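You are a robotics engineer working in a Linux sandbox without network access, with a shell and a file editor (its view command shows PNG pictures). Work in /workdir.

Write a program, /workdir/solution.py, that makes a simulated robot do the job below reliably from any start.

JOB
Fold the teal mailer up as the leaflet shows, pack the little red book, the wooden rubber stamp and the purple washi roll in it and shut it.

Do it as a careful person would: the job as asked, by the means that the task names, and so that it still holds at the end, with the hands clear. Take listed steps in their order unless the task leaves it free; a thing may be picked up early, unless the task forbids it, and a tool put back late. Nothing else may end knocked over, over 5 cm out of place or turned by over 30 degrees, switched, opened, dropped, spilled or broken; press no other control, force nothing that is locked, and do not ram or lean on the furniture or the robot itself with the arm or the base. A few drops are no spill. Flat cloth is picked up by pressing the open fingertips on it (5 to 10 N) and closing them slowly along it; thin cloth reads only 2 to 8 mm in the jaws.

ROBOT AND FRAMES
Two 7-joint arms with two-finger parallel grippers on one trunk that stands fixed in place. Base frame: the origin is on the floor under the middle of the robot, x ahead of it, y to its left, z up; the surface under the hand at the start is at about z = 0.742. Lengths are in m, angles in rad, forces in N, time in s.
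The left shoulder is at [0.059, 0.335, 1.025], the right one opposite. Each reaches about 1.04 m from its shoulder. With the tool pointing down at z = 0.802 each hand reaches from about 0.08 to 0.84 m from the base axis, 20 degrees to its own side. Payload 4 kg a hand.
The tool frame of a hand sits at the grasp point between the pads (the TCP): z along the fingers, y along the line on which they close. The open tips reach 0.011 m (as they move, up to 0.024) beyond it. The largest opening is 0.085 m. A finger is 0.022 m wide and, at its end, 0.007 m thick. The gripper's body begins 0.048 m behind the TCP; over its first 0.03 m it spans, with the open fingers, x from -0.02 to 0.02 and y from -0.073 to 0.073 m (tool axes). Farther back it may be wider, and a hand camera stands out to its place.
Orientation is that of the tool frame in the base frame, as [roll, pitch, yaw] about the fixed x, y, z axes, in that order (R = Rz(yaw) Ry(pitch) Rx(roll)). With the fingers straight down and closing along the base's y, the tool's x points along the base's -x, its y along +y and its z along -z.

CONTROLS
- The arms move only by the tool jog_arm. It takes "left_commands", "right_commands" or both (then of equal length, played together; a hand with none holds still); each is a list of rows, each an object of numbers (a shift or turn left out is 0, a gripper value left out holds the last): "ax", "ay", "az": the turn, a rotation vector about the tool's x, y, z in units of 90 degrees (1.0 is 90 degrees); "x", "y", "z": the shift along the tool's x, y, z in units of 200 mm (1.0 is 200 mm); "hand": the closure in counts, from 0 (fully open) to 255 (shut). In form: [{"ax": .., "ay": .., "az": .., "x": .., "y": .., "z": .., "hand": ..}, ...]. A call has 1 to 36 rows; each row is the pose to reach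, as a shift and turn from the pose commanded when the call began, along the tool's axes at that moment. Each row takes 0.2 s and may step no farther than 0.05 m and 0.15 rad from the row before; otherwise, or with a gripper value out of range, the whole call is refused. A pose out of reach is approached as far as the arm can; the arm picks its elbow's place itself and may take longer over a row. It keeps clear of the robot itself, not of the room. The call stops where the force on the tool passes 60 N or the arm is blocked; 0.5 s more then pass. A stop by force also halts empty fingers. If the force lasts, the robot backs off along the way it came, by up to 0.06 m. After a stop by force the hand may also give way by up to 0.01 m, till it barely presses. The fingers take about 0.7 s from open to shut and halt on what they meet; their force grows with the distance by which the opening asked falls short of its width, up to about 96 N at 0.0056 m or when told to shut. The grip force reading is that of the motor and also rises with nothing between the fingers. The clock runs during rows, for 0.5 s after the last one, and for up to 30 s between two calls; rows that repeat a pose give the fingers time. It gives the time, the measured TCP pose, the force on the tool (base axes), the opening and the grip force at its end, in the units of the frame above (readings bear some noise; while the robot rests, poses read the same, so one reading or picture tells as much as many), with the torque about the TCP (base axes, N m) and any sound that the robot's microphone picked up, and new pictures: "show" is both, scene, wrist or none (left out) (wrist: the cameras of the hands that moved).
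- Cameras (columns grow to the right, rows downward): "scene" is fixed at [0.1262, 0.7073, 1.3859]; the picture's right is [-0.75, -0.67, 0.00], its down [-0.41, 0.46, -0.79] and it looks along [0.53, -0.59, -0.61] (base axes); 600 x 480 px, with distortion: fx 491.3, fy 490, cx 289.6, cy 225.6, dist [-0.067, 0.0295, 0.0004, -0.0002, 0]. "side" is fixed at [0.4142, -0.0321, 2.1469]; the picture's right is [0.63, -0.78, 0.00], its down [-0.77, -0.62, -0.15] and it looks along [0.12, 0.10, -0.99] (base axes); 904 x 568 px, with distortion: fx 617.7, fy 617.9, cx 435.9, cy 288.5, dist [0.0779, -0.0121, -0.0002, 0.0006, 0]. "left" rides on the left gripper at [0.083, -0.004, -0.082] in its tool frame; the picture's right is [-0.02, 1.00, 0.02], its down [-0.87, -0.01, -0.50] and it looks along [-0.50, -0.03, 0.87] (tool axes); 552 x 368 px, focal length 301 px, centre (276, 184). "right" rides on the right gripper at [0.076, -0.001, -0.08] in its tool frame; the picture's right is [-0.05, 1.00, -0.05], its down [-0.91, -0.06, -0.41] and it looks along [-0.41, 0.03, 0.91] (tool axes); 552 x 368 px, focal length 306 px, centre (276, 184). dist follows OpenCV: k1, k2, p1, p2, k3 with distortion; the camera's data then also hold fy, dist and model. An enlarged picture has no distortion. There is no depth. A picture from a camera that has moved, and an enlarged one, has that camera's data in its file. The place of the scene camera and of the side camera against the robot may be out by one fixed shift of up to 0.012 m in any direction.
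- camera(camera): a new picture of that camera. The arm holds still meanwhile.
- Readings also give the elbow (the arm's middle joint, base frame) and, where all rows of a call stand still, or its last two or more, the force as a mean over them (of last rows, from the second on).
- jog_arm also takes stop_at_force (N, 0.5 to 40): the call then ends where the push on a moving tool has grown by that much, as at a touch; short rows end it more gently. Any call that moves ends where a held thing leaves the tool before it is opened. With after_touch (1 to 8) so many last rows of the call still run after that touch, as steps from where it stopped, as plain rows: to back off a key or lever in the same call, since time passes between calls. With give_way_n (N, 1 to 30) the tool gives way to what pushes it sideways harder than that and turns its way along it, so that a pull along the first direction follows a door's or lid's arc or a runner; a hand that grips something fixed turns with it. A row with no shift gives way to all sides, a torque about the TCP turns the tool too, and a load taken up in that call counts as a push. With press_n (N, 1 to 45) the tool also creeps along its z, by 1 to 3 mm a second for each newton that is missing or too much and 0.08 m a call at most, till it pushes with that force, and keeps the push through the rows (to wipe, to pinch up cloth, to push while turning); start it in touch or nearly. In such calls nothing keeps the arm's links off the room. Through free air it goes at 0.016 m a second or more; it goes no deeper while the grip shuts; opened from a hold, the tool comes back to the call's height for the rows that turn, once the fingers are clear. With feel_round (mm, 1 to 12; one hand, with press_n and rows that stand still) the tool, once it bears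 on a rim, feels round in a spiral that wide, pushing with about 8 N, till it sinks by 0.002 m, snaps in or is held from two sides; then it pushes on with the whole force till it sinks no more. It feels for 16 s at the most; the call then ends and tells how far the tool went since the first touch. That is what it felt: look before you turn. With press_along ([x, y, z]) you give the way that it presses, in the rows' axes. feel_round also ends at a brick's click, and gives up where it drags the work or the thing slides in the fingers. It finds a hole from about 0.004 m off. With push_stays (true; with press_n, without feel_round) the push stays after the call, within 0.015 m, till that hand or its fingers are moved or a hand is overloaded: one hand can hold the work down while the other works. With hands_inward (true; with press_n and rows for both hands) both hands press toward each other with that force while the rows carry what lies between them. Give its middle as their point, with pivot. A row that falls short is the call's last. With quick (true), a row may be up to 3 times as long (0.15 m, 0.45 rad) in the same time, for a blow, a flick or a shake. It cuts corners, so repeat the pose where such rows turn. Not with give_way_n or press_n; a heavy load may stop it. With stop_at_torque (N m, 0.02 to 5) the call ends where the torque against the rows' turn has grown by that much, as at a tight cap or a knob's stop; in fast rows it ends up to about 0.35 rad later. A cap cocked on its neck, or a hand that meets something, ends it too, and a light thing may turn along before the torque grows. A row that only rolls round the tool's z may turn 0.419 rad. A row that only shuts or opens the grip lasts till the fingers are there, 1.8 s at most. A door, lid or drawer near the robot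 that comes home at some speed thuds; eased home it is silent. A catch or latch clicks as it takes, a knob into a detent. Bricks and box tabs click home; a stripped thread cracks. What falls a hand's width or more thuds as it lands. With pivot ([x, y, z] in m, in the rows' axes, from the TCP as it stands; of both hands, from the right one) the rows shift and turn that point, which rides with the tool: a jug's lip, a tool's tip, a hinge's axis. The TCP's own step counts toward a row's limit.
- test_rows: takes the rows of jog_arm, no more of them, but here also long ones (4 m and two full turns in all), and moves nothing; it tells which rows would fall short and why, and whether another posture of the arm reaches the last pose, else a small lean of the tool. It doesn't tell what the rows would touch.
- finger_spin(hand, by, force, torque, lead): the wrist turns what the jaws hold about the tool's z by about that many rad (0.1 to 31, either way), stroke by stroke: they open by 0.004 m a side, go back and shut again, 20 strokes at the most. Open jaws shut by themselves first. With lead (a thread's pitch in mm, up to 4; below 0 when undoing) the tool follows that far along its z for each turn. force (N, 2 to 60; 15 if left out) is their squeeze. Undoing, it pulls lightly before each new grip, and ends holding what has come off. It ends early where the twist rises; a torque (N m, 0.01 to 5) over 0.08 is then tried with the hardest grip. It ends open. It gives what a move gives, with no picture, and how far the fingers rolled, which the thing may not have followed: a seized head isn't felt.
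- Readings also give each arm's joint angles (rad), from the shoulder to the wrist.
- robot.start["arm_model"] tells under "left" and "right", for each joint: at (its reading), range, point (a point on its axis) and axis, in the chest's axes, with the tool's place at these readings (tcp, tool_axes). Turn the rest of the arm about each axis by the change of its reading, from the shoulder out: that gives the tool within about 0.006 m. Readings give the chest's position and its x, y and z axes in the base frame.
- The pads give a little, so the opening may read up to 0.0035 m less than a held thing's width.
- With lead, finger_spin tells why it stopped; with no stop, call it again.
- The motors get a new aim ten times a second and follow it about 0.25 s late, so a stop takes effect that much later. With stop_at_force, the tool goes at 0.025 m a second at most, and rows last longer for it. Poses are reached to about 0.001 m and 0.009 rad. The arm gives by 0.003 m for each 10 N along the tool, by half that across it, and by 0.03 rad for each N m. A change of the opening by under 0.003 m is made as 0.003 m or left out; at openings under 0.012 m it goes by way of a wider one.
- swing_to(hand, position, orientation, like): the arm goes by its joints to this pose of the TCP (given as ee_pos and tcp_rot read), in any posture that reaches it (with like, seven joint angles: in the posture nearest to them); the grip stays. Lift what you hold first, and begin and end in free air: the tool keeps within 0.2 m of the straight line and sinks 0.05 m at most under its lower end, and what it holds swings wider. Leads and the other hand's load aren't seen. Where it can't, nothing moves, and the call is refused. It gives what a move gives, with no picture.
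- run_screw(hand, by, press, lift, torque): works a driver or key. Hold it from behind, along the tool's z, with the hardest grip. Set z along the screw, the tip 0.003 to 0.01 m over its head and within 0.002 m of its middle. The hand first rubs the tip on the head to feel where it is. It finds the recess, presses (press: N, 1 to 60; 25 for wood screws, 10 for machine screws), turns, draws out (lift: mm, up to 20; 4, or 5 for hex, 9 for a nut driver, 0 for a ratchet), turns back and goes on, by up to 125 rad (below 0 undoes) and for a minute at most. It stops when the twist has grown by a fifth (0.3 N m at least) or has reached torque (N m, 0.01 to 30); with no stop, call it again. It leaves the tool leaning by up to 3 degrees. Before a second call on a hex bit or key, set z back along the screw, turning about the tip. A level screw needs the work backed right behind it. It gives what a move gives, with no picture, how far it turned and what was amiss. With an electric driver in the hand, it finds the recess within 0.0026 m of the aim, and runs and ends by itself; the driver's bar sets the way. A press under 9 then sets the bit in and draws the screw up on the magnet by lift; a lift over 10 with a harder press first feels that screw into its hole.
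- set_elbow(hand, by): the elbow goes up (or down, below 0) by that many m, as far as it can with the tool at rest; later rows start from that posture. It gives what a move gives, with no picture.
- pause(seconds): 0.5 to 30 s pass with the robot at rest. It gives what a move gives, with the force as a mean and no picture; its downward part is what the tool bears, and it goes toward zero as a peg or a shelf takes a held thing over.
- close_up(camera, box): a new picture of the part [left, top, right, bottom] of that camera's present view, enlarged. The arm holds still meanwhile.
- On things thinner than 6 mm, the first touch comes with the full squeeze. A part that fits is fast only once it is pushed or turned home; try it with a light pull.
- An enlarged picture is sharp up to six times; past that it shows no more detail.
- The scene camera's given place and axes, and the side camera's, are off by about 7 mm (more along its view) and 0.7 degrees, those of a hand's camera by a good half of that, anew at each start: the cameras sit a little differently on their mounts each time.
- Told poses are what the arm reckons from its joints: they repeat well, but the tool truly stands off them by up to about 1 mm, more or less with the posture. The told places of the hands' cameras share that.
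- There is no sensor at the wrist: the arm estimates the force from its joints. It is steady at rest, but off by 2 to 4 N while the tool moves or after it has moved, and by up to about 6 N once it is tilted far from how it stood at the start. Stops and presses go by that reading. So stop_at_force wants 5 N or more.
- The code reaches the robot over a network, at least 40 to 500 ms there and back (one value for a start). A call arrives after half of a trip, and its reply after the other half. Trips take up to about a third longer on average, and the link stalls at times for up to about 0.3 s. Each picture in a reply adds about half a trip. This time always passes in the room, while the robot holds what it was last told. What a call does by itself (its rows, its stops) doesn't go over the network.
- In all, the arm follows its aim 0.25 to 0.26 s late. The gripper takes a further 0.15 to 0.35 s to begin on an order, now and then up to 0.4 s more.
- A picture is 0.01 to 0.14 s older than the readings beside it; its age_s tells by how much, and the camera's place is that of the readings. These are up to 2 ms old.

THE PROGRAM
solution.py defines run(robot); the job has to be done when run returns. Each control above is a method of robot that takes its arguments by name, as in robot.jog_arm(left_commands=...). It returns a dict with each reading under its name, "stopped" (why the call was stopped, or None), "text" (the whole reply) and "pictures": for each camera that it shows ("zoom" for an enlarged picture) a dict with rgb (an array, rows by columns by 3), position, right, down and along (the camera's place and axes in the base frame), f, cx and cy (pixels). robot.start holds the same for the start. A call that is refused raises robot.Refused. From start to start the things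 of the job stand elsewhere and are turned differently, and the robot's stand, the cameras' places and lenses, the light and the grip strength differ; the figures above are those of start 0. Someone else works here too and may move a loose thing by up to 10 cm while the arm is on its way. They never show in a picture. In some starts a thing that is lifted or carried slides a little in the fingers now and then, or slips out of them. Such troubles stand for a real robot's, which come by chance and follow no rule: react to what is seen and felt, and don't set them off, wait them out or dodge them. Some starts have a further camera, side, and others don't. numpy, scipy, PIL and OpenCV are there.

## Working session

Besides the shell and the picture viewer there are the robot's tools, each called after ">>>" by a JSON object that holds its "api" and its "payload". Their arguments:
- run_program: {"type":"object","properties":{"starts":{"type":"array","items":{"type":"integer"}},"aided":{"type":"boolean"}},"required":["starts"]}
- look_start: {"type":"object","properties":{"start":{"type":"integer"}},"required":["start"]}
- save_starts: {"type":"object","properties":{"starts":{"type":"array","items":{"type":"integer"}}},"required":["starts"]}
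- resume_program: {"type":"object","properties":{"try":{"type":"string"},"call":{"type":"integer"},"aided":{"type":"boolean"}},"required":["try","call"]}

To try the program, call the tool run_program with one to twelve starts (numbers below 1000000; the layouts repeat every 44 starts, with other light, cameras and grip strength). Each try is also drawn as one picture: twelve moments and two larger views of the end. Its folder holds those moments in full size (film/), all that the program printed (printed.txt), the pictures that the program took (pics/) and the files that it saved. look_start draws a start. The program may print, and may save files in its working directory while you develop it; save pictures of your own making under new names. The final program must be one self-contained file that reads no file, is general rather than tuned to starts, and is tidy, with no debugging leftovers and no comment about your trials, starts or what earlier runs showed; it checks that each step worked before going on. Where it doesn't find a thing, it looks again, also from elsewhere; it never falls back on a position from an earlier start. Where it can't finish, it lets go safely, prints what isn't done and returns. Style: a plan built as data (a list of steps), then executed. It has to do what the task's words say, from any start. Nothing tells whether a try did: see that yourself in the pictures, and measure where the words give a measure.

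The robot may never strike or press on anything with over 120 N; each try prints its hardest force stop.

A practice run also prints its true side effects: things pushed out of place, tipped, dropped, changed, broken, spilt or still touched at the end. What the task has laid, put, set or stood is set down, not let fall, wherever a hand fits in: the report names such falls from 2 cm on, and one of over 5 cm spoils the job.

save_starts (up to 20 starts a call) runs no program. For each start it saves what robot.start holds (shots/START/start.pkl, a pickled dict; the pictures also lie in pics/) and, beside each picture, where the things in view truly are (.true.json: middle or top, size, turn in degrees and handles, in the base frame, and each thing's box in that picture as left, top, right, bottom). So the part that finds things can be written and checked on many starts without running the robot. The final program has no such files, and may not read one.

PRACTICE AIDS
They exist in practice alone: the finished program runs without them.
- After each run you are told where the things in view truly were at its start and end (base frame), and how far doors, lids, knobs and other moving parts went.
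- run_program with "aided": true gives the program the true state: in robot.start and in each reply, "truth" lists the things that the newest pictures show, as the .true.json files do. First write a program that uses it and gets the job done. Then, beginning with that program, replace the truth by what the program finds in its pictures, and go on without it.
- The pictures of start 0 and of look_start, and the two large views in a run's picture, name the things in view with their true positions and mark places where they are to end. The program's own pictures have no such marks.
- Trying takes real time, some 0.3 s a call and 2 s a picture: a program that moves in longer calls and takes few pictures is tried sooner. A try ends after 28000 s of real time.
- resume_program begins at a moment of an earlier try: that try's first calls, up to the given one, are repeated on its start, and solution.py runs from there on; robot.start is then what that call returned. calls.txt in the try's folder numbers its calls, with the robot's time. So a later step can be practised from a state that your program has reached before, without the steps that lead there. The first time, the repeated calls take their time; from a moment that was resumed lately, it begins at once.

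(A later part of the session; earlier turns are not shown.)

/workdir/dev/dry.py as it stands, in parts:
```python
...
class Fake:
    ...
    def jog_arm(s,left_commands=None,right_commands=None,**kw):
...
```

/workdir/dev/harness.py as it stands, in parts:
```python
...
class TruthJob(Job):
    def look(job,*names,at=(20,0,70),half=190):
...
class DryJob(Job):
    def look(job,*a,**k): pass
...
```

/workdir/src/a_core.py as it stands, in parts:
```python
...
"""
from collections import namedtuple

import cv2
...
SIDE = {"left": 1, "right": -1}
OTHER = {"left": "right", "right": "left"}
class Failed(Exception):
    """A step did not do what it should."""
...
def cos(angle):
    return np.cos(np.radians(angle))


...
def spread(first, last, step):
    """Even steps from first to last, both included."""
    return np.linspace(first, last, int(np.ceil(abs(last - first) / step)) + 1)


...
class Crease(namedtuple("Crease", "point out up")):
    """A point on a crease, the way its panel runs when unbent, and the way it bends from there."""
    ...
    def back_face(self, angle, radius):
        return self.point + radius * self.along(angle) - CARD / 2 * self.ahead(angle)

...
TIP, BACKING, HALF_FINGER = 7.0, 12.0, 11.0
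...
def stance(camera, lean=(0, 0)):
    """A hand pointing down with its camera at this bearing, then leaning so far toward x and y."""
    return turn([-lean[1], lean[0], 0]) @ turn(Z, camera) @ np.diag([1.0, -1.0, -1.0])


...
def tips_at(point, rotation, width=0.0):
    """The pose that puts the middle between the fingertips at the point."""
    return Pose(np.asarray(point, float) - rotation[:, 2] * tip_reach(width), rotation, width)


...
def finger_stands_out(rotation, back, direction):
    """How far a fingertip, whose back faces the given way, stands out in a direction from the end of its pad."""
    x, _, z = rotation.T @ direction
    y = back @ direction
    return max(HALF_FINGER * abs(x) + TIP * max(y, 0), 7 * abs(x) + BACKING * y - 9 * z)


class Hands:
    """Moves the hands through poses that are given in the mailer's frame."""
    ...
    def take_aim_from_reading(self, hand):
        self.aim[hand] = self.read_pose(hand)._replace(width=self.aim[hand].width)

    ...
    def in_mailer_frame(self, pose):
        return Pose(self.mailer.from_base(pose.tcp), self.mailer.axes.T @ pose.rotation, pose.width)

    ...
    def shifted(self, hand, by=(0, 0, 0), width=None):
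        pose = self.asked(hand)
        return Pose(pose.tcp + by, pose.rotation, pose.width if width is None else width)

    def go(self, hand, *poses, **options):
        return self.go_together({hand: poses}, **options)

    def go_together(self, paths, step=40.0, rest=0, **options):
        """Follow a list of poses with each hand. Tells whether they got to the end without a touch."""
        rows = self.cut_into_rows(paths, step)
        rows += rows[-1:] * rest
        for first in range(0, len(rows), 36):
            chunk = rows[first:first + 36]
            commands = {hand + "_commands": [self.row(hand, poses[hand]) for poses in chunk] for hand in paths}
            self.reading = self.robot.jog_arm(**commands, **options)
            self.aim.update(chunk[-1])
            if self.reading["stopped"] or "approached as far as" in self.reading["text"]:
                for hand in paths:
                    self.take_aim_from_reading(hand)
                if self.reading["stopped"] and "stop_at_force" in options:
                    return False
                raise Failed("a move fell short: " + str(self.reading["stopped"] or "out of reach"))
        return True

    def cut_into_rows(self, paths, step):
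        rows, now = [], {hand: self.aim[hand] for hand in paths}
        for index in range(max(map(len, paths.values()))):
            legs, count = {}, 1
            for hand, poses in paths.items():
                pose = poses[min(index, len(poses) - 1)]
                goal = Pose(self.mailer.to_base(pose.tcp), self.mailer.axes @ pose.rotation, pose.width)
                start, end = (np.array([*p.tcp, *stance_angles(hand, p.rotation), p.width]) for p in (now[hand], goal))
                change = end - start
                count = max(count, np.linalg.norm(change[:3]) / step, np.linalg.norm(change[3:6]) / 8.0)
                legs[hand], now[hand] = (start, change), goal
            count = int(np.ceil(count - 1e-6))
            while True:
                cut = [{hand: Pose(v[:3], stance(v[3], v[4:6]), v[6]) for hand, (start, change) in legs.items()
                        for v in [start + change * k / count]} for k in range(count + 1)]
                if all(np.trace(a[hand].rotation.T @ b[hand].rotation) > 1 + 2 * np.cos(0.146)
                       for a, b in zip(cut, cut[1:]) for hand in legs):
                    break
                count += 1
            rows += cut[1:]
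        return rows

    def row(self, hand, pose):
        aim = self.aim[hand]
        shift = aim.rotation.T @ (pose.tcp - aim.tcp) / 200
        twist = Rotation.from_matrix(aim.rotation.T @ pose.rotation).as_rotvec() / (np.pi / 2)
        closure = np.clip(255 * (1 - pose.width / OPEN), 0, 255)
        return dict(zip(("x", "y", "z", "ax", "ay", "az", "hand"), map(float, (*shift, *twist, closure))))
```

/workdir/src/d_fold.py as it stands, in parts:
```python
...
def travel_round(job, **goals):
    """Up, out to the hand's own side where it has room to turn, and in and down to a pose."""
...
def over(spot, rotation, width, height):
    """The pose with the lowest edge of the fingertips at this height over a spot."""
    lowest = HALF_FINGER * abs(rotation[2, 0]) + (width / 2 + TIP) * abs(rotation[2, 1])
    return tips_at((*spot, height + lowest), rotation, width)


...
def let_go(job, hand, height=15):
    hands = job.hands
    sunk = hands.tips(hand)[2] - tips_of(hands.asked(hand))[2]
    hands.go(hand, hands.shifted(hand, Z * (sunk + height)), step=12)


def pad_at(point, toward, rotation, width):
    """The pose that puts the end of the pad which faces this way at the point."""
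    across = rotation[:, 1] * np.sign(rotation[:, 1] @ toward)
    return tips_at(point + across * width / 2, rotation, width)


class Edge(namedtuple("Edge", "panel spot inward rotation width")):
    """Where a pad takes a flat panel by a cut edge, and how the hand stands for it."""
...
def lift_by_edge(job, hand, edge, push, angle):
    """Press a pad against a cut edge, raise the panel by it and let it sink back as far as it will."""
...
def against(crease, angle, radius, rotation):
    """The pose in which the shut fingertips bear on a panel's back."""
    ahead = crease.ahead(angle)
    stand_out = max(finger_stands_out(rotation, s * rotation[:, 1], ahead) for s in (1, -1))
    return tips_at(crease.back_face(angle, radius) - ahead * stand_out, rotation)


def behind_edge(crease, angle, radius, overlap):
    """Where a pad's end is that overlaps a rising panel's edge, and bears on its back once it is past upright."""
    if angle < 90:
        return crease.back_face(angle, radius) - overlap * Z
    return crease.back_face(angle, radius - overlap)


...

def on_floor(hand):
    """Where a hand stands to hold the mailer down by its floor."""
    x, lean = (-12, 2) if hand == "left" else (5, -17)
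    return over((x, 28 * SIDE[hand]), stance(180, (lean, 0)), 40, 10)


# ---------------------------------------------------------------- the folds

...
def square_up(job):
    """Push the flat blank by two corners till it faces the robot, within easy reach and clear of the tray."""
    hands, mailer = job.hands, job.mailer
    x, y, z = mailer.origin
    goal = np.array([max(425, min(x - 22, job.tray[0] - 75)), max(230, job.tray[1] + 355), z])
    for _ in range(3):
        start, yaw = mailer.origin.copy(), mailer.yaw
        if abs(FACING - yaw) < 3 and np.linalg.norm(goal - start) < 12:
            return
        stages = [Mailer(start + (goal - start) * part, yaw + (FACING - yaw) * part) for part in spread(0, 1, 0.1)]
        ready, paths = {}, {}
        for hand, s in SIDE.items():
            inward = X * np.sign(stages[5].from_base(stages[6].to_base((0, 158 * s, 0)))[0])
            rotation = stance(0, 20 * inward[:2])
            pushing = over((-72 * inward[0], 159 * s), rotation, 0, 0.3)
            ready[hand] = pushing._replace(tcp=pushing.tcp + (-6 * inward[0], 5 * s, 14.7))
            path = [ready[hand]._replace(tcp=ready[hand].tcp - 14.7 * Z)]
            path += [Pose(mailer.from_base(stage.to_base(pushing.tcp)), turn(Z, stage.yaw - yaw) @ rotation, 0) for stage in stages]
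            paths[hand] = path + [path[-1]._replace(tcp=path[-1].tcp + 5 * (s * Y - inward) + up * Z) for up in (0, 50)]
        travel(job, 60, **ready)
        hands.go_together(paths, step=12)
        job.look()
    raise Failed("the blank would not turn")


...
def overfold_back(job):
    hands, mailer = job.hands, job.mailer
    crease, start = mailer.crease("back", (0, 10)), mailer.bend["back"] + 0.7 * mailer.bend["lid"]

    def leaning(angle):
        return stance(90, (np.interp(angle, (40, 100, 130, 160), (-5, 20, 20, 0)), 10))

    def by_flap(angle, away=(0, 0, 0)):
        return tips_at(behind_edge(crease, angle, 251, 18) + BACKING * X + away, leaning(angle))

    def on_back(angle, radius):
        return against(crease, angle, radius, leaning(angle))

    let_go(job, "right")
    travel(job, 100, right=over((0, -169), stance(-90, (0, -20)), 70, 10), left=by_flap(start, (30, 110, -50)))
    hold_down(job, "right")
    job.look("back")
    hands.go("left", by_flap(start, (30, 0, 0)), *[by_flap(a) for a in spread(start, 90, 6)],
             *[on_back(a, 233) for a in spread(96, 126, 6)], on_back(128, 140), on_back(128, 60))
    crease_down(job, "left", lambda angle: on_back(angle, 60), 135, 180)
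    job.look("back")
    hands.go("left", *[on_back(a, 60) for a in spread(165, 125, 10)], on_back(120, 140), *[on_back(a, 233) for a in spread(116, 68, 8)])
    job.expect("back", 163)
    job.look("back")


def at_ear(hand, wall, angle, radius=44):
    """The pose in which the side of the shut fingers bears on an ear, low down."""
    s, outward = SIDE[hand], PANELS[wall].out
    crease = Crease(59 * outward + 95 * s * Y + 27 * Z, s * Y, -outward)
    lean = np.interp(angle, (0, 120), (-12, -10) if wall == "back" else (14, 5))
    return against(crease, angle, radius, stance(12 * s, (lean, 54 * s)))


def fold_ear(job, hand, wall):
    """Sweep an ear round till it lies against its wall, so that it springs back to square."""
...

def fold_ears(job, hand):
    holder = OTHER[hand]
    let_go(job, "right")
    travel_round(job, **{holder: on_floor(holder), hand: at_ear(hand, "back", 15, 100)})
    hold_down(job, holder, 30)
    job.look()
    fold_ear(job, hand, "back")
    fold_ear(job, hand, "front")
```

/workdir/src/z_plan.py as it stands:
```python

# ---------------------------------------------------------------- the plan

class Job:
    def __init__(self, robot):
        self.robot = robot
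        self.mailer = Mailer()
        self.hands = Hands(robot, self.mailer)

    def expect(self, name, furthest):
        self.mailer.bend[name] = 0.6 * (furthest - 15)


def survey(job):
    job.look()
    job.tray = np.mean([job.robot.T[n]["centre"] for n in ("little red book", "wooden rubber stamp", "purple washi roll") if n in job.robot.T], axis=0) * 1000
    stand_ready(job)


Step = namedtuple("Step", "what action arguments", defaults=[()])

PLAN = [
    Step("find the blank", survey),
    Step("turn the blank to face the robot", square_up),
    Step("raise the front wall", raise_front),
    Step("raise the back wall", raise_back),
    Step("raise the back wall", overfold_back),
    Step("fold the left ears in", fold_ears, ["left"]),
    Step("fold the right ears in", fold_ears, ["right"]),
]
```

```bash
cd /workdir
python3 - <<'E'
s=open('src/a_core.py').read()
a=s.index('    def go_together'); b=s.index('    def cut_into_rows')
s=s[:a]+'''    def go_together(self, paths, step=40.0, rest=0, **options):
        """Follow a list of poses with each hand. Tells whether they got to the end without a touch or a loss."""
        rows, undisturbed = self.cut_into_rows(paths, step), True
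        rows += rows[-1:] * rest
        while rows:
            chunk = rows[:36]
            commands = {hand + "_commands": [self.row(hand, poses[hand]) for poses in chunk] for hand in paths}
            self.reading = self.robot.jog_arm(**commands, **options)
            self.aim.update(chunk[-1])
            stopped = self.reading["stopped"] or ""
            if not stopped and "approached as far as" not in self.reading["text"]:
                rows = rows[36:]
                continue
            for hand in paths:
                self.take_aim_from_reading(hand)
            if "left the tool" in stopped:
                left = rows[int(re.search(r"row (\\d+)", stopped)[1]) - 1:] if "row" in stopped else rows[len(chunk) - 1:]
                rows = self.cut_into_rows({hand: [self.in_mailer_frame(poses[hand]) for poses in left] for hand in paths}, 40)
                undisturbed = False
            elif stopped and "stop_at_force" in options:
                return False
            else:
                raise Failed("a move fell short: " + (stopped or "out of reach"))
        return undisturbed

'''+s[b:]
s=s.replace('from collections import namedtuple\n','import re\nfrom collections import namedtuple\n')
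open('src/a_core.py','w').write(s)

s=open('src/d_fold.py').read()
s=s.replace('over((0, -169), stance(-90, (0, -20)), 70, 10)','over((0, -172), stance(-90, (0, -30)), 70, 10)')
s=s.replace('''max(230, job.tray[1] + 355), z])''','''max(np.clip(y, 230, 270), job.tray[1] + 355), z])''')
s=s.replace('''np.linalg.norm(goal - start) < 12:''','''np.all(np.abs(goal - start) < (12, 20, 99)):''')
a=s.index('def on_floor'); b=s.index('# ---------------------------------------------------------------- the folds')
s=s[:a]+'''def on_front_wall(hand, width):
    """Where a hand stands astride the front wall."""
    return tips_at((-59.7, 42 * SIDE[hand], 45), stance(90 * SIDE[hand], (-1, 25 * SIDE[hand])), width)


def hold_front_wall(job, hand):
    """Take the mailer by its front wall, from the other hand if that holds it."""
    hands, other = job.hands, OTHER[hand]
    astride = on_front_wall(hand, 44)
    travel_round(job, **{hand: astride if job.holder else astride._replace(tcp=astride.tcp - 8 * X)})
    hands.go(hand, *[on_front_wall(hand, width) for width in spread(40, 0.7, 5)], rest=4)
    if job.holder:
        hands.go(other, hands.shifted(other, width=30), rest=4)
    hands.go(hand, hands.shifted(hand, -4 * Z))
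    job.holder = hand
    job.look()


'''+s[b:]
a=s.index('def fold_ears(')
s=s[:a]+'''def fold_ears(job, hand):
    travel_round(job, **{hand: at_ear(hand, "back", 15, 100)})
    job.look()
    fold_ear(job, hand, "back")
    fold_ear(job, hand, "front")


def square_back_wall(job):
    """Folding its ears leaves the back wall leaning out: push it upright again."""
    crease, rotation = job.mailer.crease("back", (0, 70)), stance(12, (42, 25))
    behind = against(crease, 60, 60, rotation)
    beside = behind._replace(tcp=behind.tcp + 120 * Y)
    job.hands.go("left", at_ear("left", "back", 15, 100), beside, behind, *[against(crease, a, 60, rotation) for a in spread(70, 88.5, 4)], rest=2)
    job.hands.go("left", behind, beside)
    job.mailer.bend["back"] = 88
    job.look("back")


def raise_side(job, hand):
    hands, mailer, s = job.hands, job.mailer, SIDE[hand]
    edge = Edge(hand + " outer", (0, 249.5 * s), -s * Y, stance(0, (0, 7 * s)), 45)
    travel_round(job, **{hand: edge.beside(8, 15)})
    job.look(edge.panel)
    lift_by_edge(job, hand, edge, 5, 50)
    job.look(edge.panel)
    crease = mailer.crease(edge.panel, edge.spot)
    start = mailer.bend[edge.panel] + (mailer.bend[hand + " top"] + mailer.bend[hand + " inner"]) / 2

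    def push(angle, away=0, up=0):
        part = np.interp(angle, (30, 70), (0, 1))
        tip = behind_edge(crease, angle, 148, 14) + (0, away * s, up)
        return pad_at(tip, edge.inward, stance(0, (0, (7 + 13 * part) * s)), edge.width)

    hands.go(hand, push(start, 16), push(start, 4), *[push(a) for a in spread(start, 92, 4)], step=20, rest=12)
    job.look(edge.panel)
    hands.go(hand, *[push(a) for a in spread(86, 56, 8)], push(56, 20, 30))
    job.expect(edge.panel, 90)
    job.look(edge.panel)


def roll_side(job, hand):
    """Bend the inner wall over with one finger, and pinch it to the outer wall so that its tabs go home."""
    hands, mailer, s = job.hands, job.mailer, SIDE[hand]
    outer, start = mailer.crease(hand + " outer", (-8, 0)), mailer.bend[hand + " outer"]

    def push(angle, away=0, up=0):
        tip = behind_edge(outer, angle, 148, 16) + (0, (TIP + away) * s, up)
        return pad_at(tip, s * Y, stance(0, (0, 20 * s)), 75)

    def roll(angle, squeeze=0):
        inner = Crease(np.array([-8, s * np.interp(angle, (0, 120), (98.2, 91.6)), np.interp(angle, (60, 150), (79, 74.6))]), Z, -s * Y)
        lean = np.interp(angle, (90, 160), (20, 0))
        rotation = stance(0, (np.interp(angle, (0, 80), (0, -15)), lean * s))
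        ahead = inner.ahead(angle)
        tip = inner.back_face(angle, 52) - ahead * finger_stands_out(rotation, s * rotation[:, 1], ahead)
        width = (100 - s * tip[1]) / cos(lean) - squeeze if angle > 80 else 75
        return pad_at(tip + s * Y * squeeze / 2, s * Y, rotation, width)

    hands.go(hand, push(start, 25, 45), rest=2)
    hands.go(hand, push(start, 25), *[push(a) for a in spread(start, 90, 6)], *[roll(a) for a in spread(10, 90, 8)], step=20)
    job.look(hand + " inner")
    hands.go(hand, *[roll(a) for a in spread(90, 150, 3)])
    job.look(hand + " inner")
    hands.go(hand, *[roll(a) for a in spread(150, 177, 3)], roll(180, 2.5), rest=6)
    job.look(hand + " inner")
    hands.go(hand, hands.shifted(hand, width=35), rest=4)
    hands.go(hand, hands.shifted(hand, 80 * Z))
    mailer.bend.update({f"{hand} {part}": 90 for part in ("outer", "top", "inner", "front ear", "back ear")})
    job.look(hand + " inner")
'''
s=s.replace('''    job.expect("back", 163)
    job.look("back")''','''    job.expect("back", 163)
    mailer.bend["lid"] = -10
    let_go(job, "right")
    job.look("back")''')
open('src/d_fold.py','w').write(s)
s=open('src/z_plan.py').read()
a=s.index('    Step("fold the left ears')
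s=s[:a]+'''    Step("take hold of the front wall", hold_front_wall, ["left"]),
    Step("fold the right ears in", fold_ears, ["right"]),
    Step("change hands", hold_front_wall, ["right"]),
    Step("fold the left ears in", fold_ears, ["left"]),
    Step("set the back wall upright", square_back_wall),
    Step("raise the left outer wall", raise_side, ["left"]),
    Step("roll the left inner wall in", roll_side, ["left"]),
    Step("change hands", hold_front_wall, ["left"]),
    Step("raise the right outer wall", raise_side, ["right"]),
    Step("roll the right inner wall in", roll_side, ["right"]),
]
'''
s=s.replace('''        self.hands = Hands(robot, self.mailer)
''','''        self.hands = Hands(robot, self.mailer)
        self.holder = None
''')
open('src/z_plan.py','w').write(s)
E
dev/b2; python3 dev/dry.py 476 219 20 5 14;  dev/d4 4 14
```

```text
5 take hold of the front wall
  t=141.8 l n=20 LIMIT (0.18, 'lj4') short 0 j6=0.14
  t=145.3 l n=13 front:-1(pad-1@8)
  t=146.4 l n= 1 front:-1(pad-1@0)
6 fold the right ears in
  t=158.8 r n=36 right wing:2(link-1@10) right back ear:-5(pad-1@15)
  t=163.5 r n=19 back:2(inner-1@0) lid:3(link-1@0) right back ear:3(inner-1@0)
  t=174.9 r n=36 right front ear:-5(pad1@19)
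  t=180.2 r n=22 right front ear:-6(link1@3) front:-2(inner1@3)
  t=183.5 r n=12 front:4(inner1@0) right front ear:-1(link1@0)
7 change hands
  t=191.9 r n=13 front:-1(pad1@8)
  t=194.9 r n= 1 front:-1(pad1@0)
8 fold the left ears in
  t=207.9 l n=36 left wing:2(link1@10) left back ear:-5(pad1@15)
  t=212.6 l n=19 back:2(inner1@0) lid:3(link1@0) left back ear:3(inner1@0)
  t=224.0 l n=36 left front ear:-5(pad1@19)
  t=229.3 l n=22 left front ear:-6(link-1@3) front:-2(inner-1@3)
  t=232.6 l n=12 front:4(inner-1@0) left front ear:-1(link-1@0)
9 set the back wall upright
  t=237.9 l n=22 LIMIT (0.19, 'lj6') short 0 back:1(pad-1@19)
10 raise the left outer wall
  t=243.1 l n=13 LIMIT (0.12, 'lj6') short 0
  t=245.0 l n= 5 left inner:2(pad-1@4)
  t=246.3 l n= 2 left inner:-1(pad-1@0)
  t=247.4 l n= 1 left inner:-2(pad-1@0)
  t=253.3 l n=25 left inner:-1(pad-1@0)
  t=261.2 l n=35 left inner:-5(pad-1@4)
11 roll the left inner wall in
  t=270.9 l n=24 LIMIT (0.15, 'lj4') short 0 j6=0.01 left inner:-3(pad1@5) left front ear:3(pad-1@22)
  t=276.0 l n=21 LIMIT (0.15, 'lj4') short 0 j6=0.00 left front ear:2(pad-1@0) left back ear:4(pad-1@1)
  t=280.3 l n=17 LIMIT (0.19, 'lj4') short 0 j6=0.06 left front ear:2(pad-1@0) left back ear:3(pad-1@0)
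  t=282.2 l n= 5 LIMIT (0.19, 'lj4') short 0 j6=0.06 left outer:-2(pad-1@0)
12 change hands
  t=289.0 l n=23 LIMIT (0.16, 'lj4') short 0
  t=292.5 l n=13 LIMIT (0.19, 'lj4') short 0 front:-1(pad-1@8)
  t=295.5 l n= 1 LIMIT (0.19, 'lj4') short 0 front:-1(pad-1@0)
13 raise the right outer wall
  t=302.7 r n= 5 right inner:2(pad1@4)
  t=304.0 r n= 2 right inner:-1(pad1@0)
  t=305.1 r n= 1 right inner:-2(pad1@0)
  t=311.0 r n=25 right inner:-1(pad1@0)
  t=318.9 r n=35 right inner:-5(pad1@4)
14 roll the right inner wall in
  t=328.6 r n=24 right inner:-3(pad-1@5) right front ear:3(pad1@22)
  t=333.7 r n=21 right front ear:2(pad1@0) right back ear:4(pad1@1)
  t=338.0 r n=17 right front ear:2(pad1@0) right back ear:3(pad1@0)
  t=339.9 r n= 5 right outer:-1(pad1@0)
time 341.2
-- 415 222 22
  t=141.8 l n=20 LIMIT (0.0, 'lj4') short 14 j6=0.04
  t=145.3 l n=13 LIMIT (0.0, 'lj4') short 0 j6=0.00
  t=146.4 l n= 1 LIMIT (0.0, 'lj4') short 1 j6=0.03
  t=193.8 l n= 5 LIMIT (0.0, 'lj4') short 1 j6=0.03
  t=199.8 l n=20 LIMIT (0.03, 'lj4') short 0 j6=0.13
  t=207.9 l n=36 LIMIT (0.16, 'lj4') short 0
  t=215.9 l n=12 LIMIT (0.16, 'lj4') short 0
  t=224.0 l n=36 LIMIT (0.15, 'lj4') short 0
  t=229.3 l n=22 LIMIT (0.16, 'lj4') short 0
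  t=232.6 l n=12 LIMIT (0.18, 'lj4') short 0
  t=243.1 l n=13 LIMIT (0.18, 'lj4') short 0
  t=245.0 l n= 5 LIMIT (0.17, 'lj4') short 0
  t=246.3 l n= 2 LIMIT (0.17, 'lj4') short 0
  t=247.4 l n= 1 LIMIT (0.17, 'lj4') short 0
  t=253.3 l n=25 LIMIT (0.17, 'lj4') short 0
  t=261.2 l n=35 LIMIT (0.19, 'lj4') short 0
  t=270.9 l n=24 LIMIT (0.0, 'lj4') short 30 j6=0.03
  t=276.0 l n=21 LIMIT (0.0, 'lj4') short 30 j6=0.12
  t=280.3 l n=17 LIMIT (0.01, 'lj4') short 0 j6=0.07
  t=282.2 l n= 5 LIMIT (0.01, 'lj4') short 0 j6=0.15
  t=283.5 l n= 2 LIMIT (0.03, 'lj4') short 0
  t=289.0 l n=23 LIMIT (0.0, 'lj4') short 20
  t=292.5 l n=13 LIMIT (0.0, 'lj4') short 17
  t=295.5 l n= 1 LIMIT (0.0, 'lj4') short 13
-- 420 300 18
  t=141.8 l n=20 LIMIT (0.1, 'lj4') short 0
  t=145.3 l n=13 LIMIT (0.13, 'lj4') short 0
  t=146.4 l n= 1 LIMIT (0.13, 'lj4') short 0
  t=193.8 l n= 5 LIMIT (0.13, 'lj4') short 0
  t=199.8 l n=20 LIMIT (0.15, 'lj4') short 0
  t=237.9 l n=22 LIMIT (0.15, 'lj6') short 0
  t=239.6 l n= 4 LIMIT (0.16, 'lj6') short 0
  t=243.1 l n=13 LIMIT (0.07, 'lj6') short 0
  t=270.9 l n=24 LIMIT (0.08, 'lj4') short 0 j6=0.06
  t=276.0 l n=21 LIMIT (0.03, 'lj4') short 0 j6=0.01
  t=280.3 l n=17 LIMIT (0.03, 'lj4') short 0 j6=0.10
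  t=282.2 l n= 5 LIMIT (0.03, 'lj4') short 0 j6=0.13
  t=283.5 l n= 2 LIMIT (0.05, 'lj4') short 0 j6=0.12
  t=289.0 l n=23 LIMIT (0.09, 'lj4') short 0
  t=292.5 l n=13 LIMIT (0.11, 'lj4') short 0
  t=295.5 l n= 1 LIMIT (0.11, 'lj4') short 0
-- 512 225 22
  t=237.9 l n=22 LIMIT (0.09, 'lj6') short 0
  t=239.6 l n= 4 LIMIT (0.11, 'lj6') short 0
  t=243.1 l n=13 LIMIT (0.03, 'lj6') short 0
  t=270.9 l n=24 j6=0.03
  t=276.0 l n=21 j6=0.03
  t=280.3 l n=17 j6=0.13
  t=282.2 l n= 5 j6=0.13
-- 475 300 22
  t=237.9 l n=22 LIMIT (0.03, 'lj6') short 0
  t=239.6 l n= 4 LIMIT (0.04, 'lj6') short 0
  t=243.1 l n=13 LIMIT (0.0, 'lj6') short 13
  t=270.9 l n=24 LIMIT (0.19, 'lj4') short 0 j6=0.07
  t=276.0 l n=21 LIMIT (0.17, 'lj4') short 0 j6=0.02
  t=280.3 l n=17 LIMIT (0.17, 'lj4') short 0 j6=0.02
  t=282.2 l n= 5 LIMIT (0.17, 'lj4') short 0 j6=0.02
```

```bash
cd /workdir && ls && ls src dev runs | head -100
```

```text
__pycache__
dev
pics
runs
shots
solution.py
src
start0
dev:
b
b2
d4
dry.py
e1.py
e2.py
e3.py
find.py
harness.py
l
last
lib.py
mont.py
rect.py

runs:
002_start10
003_start16
004_start16
005_start16
006_start16
007_start16
008_start16
009_start16
010_start16
011_start16
012_start16
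013_start16
014_start16
015_start16
016_start16
017_start16
018_start16
019_start16
020_start16
021_start16
022_start0
022_start1
022_start16
023_start16
024_start16
025_start10
025_start16
025_start17
025_start18
025_start2
025_start5

src:
a_core.py
d_fold.py
z_plan.py
```

```bash
cd /workdir && cat src/a_core.py
```

```text
"""Fold a roll-end mailer, pack three things in it and shut it.

Lengths are in mm and angles in degrees, except where the robot is spoken to. The work is laid out in
the mailer's frame: origin on the table under the middle of its floor, x to the lid, y to the left, z up.
"""
import re
from collections import namedtuple

import cv2
import numpy as np
from scipy.optimize import least_squares
from scipy.spatial.transform import Rotation

X, Y, Z = np.eye(3)
SIDE = {"left": 1, "right": -1}
OTHER = {"left": "right", "right": "left"}


class Failed(Exception):
    """A step did not do what it should."""


def sin(angle):
    return np.sin(np.radians(angle))


def cos(angle):
    return np.cos(np.radians(angle))


def bearing(vector):
    return np.degrees(np.arctan2(vector[1], vector[0]))


def wrap(angle, period=360):
    return (angle + period / 2) % period - period / 2


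def turn(axis, angle=1.0):
    """The rotation about an axis by its length times the angle."""
    return Rotation.from_rotvec(np.radians(np.asarray(axis, float) * angle)).as_matrix()


def spread(first, last, step):
    """Even steps from first to last, both included."""
    return np.linspace(first, last, int(np.ceil(abs(last - first) / step)) + 1)


# ---------------------------------------------------------------- the mailer

CARD = 3.0
Panel = namedtuple("Panel", "parent hinge out outline")


def cut_blank():
    """The panels as they lie flat: parent, a point of the crease, the way out from it, the outline."""
    def panel(parent, hinge, out, outline, flip=(1, 1)):
        return Panel(parent, np.append(np.multiply(hinge, flip), CARD / 2),
                     np.append(np.multiply(out, flip), 0.0), np.multiply(outline, flip).astype(float))

    def mirrored(half, flip):
        return half + [tuple(np.multiply(corner, flip)) for corner in reversed(half)]

    ear = [(63, 95), (131, 95), (128, 126), (114.5, 149.5), (66.5, 149.5), (63, 146)]
    inner = [(56.3, 177.9), (53.2, 249.5), (43, 249.5), (41, 252.5), (23, 252.5), (21, 249.5)]
    wing = [(135, 87), (137, 100), (143, 113), (152, 125), (165, 138), (182, 151), (218, 151), (240, 87)]
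    front = [(-59, 95), (-132, 95), (-132, 12), (-123.5, 8.5), (-120, 2)]
    flap = [(246.7, 83), (293, 83), (303, 80), (310, 73), (313, 63)]
    panels = {
        "floor": panel(None, (0, 0), (1, 0), mirrored([(-59, 98.2), (59, 98.2)], (1, -1))),
        "front": panel("floor", (-59, 0), (-1, 0), mirrored(front, (1, -1))),
        "back": panel("floor", (59, 0), (1, 0), mirrored([(59, 95), (132, 95)], (1, -1))),
        "lid": panel("back", (132, 0), (1, 0), mirrored([(132, 87), (246.7, 87)], (1, -1))),
        "flap": panel("lid", (246.7, 0), (1, 0), mirrored(flap, (1, -1))),
    }
    for side, s in SIDE.items():
        panels[side + " front ear"] = panel("front", (59, 95), (0, 1), ear, (-1, s))
        panels[side + " back ear"] = panel("back", (59, 95), (0, 1), ear, (1, s))
        panels[side + " outer"] = panel("floor", (0, 98.2), (0, 1), mirrored([(60.5, 98.2), (60.5, 171.3)], (-1, 1)), (1, s))
        panels[side + " top"] = panel(side + " outer", (0, 171.3), (0, 1), mirrored([(56.3, 171.3), (56.3, 177.9)], (-1, 1)), (1, s))
        panels[side + " inner"] = panel(side + " top", (0, 177.9), (0, 1), mirrored(inner, (-1, 1)), (1, s))
        panels[side + " wing"] = panel("lid", (132, 87), (0, 1), wing, (1, s))
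    return panels


PANELS = cut_blank()


class Mailer:
    """What is known of the mailer: where it is and how far each crease is bent."""

    def __init__(self, origin=(0, 0, 0), yaw=0.0):
        self.origin = np.array(origin, float)
        self.yaw = yaw
        self.bend = dict.fromkeys(PANELS, 0.0)

    @property
    def axes(self):
        return turn(Z, self.yaw)

    def to_base(self, points):
        return np.asarray(points, float) @ self.axes.T + self.origin

    def from_base(self, points):
        return (np.asarray(points, float) - self.origin) @ self.axes

    def placements(self):
        """For each panel, the rotation and shift that take it from lying flat to where it is now."""
        placed = {}
        for name, panel in PANELS.items():
            rotation, shift = placed.get(panel.parent, (np.eye(3), np.zeros(3)))
            bent = rotation @ turn(np.cross(panel.out, Z), self.bend[name])
            placed[name] = bent, shift + (rotation - bent) @ panel.hinge
        return placed

    def crease(self, name, at=None):
        """A panel's crease as it stands now, abreast of the point of the flat blank that is given."""
        panel = PANELS[name]
        rotation, shift = self.placements()[panel.parent]
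        point = panel.hinge if at is None else np.append(at, CARD / 2)
        point = point - panel.out * ((point - panel.hinge) @ panel.out)
        return Crease(rotation @ point + shift, rotation @ panel.out, rotation @ Z)


class Crease(namedtuple("Crease", "point out up")):
    """A point on a crease, the way its panel runs when unbent, and the way it bends from there."""

    def along(self, angle):
        return self.out * cos(angle) + self.up * sin(angle)

    def ahead(self, angle):
        return self.along(angle + 90)

    def back_face(self, angle, radius):
        return self.point + radius * self.along(angle) - CARD / 2 * self.ahead(angle)

    def carry(self, point, angle):
        """Where a point gets to that turns about the crease by this angle."""
        return self.point + turn(np.cross(self.out, self.up), angle) @ (point - self.point)


# ---------------------------------------------------------------- the hands

OPEN = 85.0
TIP, BACKING, HALF_FINGER = 7.0, 12.0, 11.0
Pose = namedtuple("Pose", "tcp rotation width")


def stance(camera, lean=(0, 0)):
    """A hand pointing down with its camera at this bearing, then leaning so far toward x and y."""
    return turn([-lean[1], lean[0], 0]) @ turn(Z, camera) @ np.diag([1.0, -1.0, -1.0])


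def stance_angles(hand, rotation):
    """The camera's bearing, within the wrist's range, and the lean of a hand."""
    up = -rotation[:, 2]
    lean = up[:2] / max(np.hypot(*up[:2]), 1e-9) * np.degrees(np.arccos(np.clip(up[2], -1, 1)))
    camera = bearing(turn([lean[1], -lean[0], 0]) @ rotation[:, 0])
    middle = -45 * SIDE[hand]
    return np.array([middle + wrap(camera - middle), *lean])


def tip_reach(width):
    """How far the fingertips stand beyond the TCP at this opening."""
    return 11 + 57 * (np.sqrt(1 - (max(width, 0) / 114 - 0.0976) ** 2) - 0.7617)


def tips_at(point, rotation, width=0.0):
    """The pose that puts the middle between the fingertips at the point."""
    return Pose(np.asarray(point, float) - rotation[:, 2] * tip_reach(width), rotation, width)


def tips_of(pose):
    return pose.tcp + pose.rotation[:, 2] * tip_reach(pose.width)


def finger_stands_out(rotation, back, direction):
    """How far a fingertip, whose back faces the given way, stands out in a direction from the end of its pad."""
    x, _, z = rotation.T @ direction
    y = back @ direction
    return max(HALF_FINGER * abs(x) + TIP * max(y, 0), 7 * abs(x) + BACKING * y - 9 * z)


class Hands:
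    """Moves the hands through poses that are given in the mailer's frame."""

    def __init__(self, robot, mailer):
        self.robot, self.mailer = robot, mailer
        self.reading = robot.start
        self.aim = {}
        for hand in SIDE:
            self.aim[hand] = self.read_pose(hand)

    def read_pose(self, hand):
        return Pose(np.array(self.reading[hand + "_ee_pos"]) * 1000,
                    Rotation.from_euler("xyz", self.reading[hand + "_tcp_rot"]).as_matrix(),
                    self.reading[hand + "_gripper_width"] * 1000)

    def take_aim_from_reading(self, hand):
        self.aim[hand] = self.read_pose(hand)._replace(width=self.aim[hand].width)

    def swing(self, hand, pose, like):
        goal = Pose(self.mailer.to_base(pose.tcp), self.mailer.axes @ pose.rotation, self.aim[hand].width)
        self.reading = self.robot.swing_to(hand=hand, position=(goal.tcp / 1000).tolist(), like=list(like),
                                           orientation=Rotation.from_matrix(goal.rotation).as_euler("xyz").tolist())
        self.aim[hand] = goal

    def in_mailer_frame(self, pose):
        return Pose(self.mailer.from_base(pose.tcp), self.mailer.axes.T @ pose.rotation, pose.width)

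    def asked(self, hand):
        return self.in_mailer_frame(self.aim[hand])

    def tips(self, hand):
        return tips_of(self.in_mailer_frame(self.read_pose(hand)))

    def width(self, hand):
        return self.read_pose(hand).width

    def force(self, hand):
        return np.array(self.reading[hand + "_wrist_force"]) @ self.mailer.axes

    def shifted(self, hand, by=(0, 0, 0), width=None):
        pose = self.asked(hand)
        return Pose(pose.tcp + by, pose.rotation, pose.width if width is None else width)

    def go(self, hand, *poses, **options):
        return self.go_together({hand: poses}, **options)

    def go_together(self, paths, step=40.0, rest=0, **options):
        """Follow a list of poses with each hand. Tells whether they got to the end without a touch or a loss."""
        rows, undisturbed = self.cut_into_rows(paths, step), True
        rows += rows[-1:] * rest
        while rows:
            chunk = rows[:36]
            commands = {hand + "_commands": [self.row(hand, poses[hand]) for poses in chunk] for hand in paths}
            self.reading = self.robot.jog_arm(**commands, **options)
            self.aim.update(chunk[-1])
            stopped = self.reading["stopped"] or ""
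            if not stopped and "approached as far as" not in self.reading["text"]:
                rows = rows[36:]
                continue
            for hand in paths:
                self.take_aim_from_reading(hand)
            if "left the tool" in stopped:
                left = rows[int(re.search(r"row (\d+)", stopped)[1]) - 1:] if "row" in stopped else rows[len(chunk) - 1:]
                rows = self.cut_into_rows({hand: [self.in_mailer_frame(poses[hand]) for poses in left] for hand in paths}, 40)
                undisturbed = False
            elif stopped and "stop_at_force" in options:
                return False
            else:
                raise Failed("a move fell short: " + (stopped or "out of reach"))
        return undisturbed

    def cut_into_rows(self, paths, step):
        rows, now = [], {hand: self.aim[hand] for hand in paths}
        for index in range(max(map(len, paths.values()))):
            legs, count = {}, 1
            for hand, poses in paths.items():
                pose = poses[min(index, len(poses) - 1)]
                goal = Pose(self.mailer.to_base(pose.tcp), self.mailer.axes @ pose.rotation, pose.width)
                start, end = (np.array([*p.tcp, *stance_angles(hand, p.rotation), p.width]) for p in (now[hand], goal))
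                change = end - start
                count = max(count, np.linalg.norm(change[:3]) / step, np.linalg.norm(change[3:6]) / 8.0)
                legs[hand], now[hand] = (start, change), goal
            count = int(np.ceil(count - 1e-6))
            while True:
                cut = [{hand: Pose(v[:3], stance(v[3], v[4:6]), v[6]) for hand, (start, change) in legs.items()
                        for v in [start + change * k / count]} for k in range(count + 1)]
                if all(np.trace(a[hand].rotation.T @ b[hand].rotation) > 1 + 2 * np.cos(0.146)
                       for a, b in zip(cut, cut[1:]) for hand in legs):
                    break
                count += 1
            rows += cut[1:]
        return rows

    def row(self, hand, pose):
        aim = self.aim[hand]
        shift = aim.rotation.T @ (pose.tcp - aim.tcp) / 200
        twist = Rotation.from_matrix(aim.rotation.T @ pose.rotation).as_rotvec() / (np.pi / 2)
        closure = np.clip(255 * (1 - pose.width / OPEN), 0, 255)
        return dict(zip(("x", "y", "z", "ax", "ay", "az", "hand"), map(float, (*shift, *twist, closure))))
```

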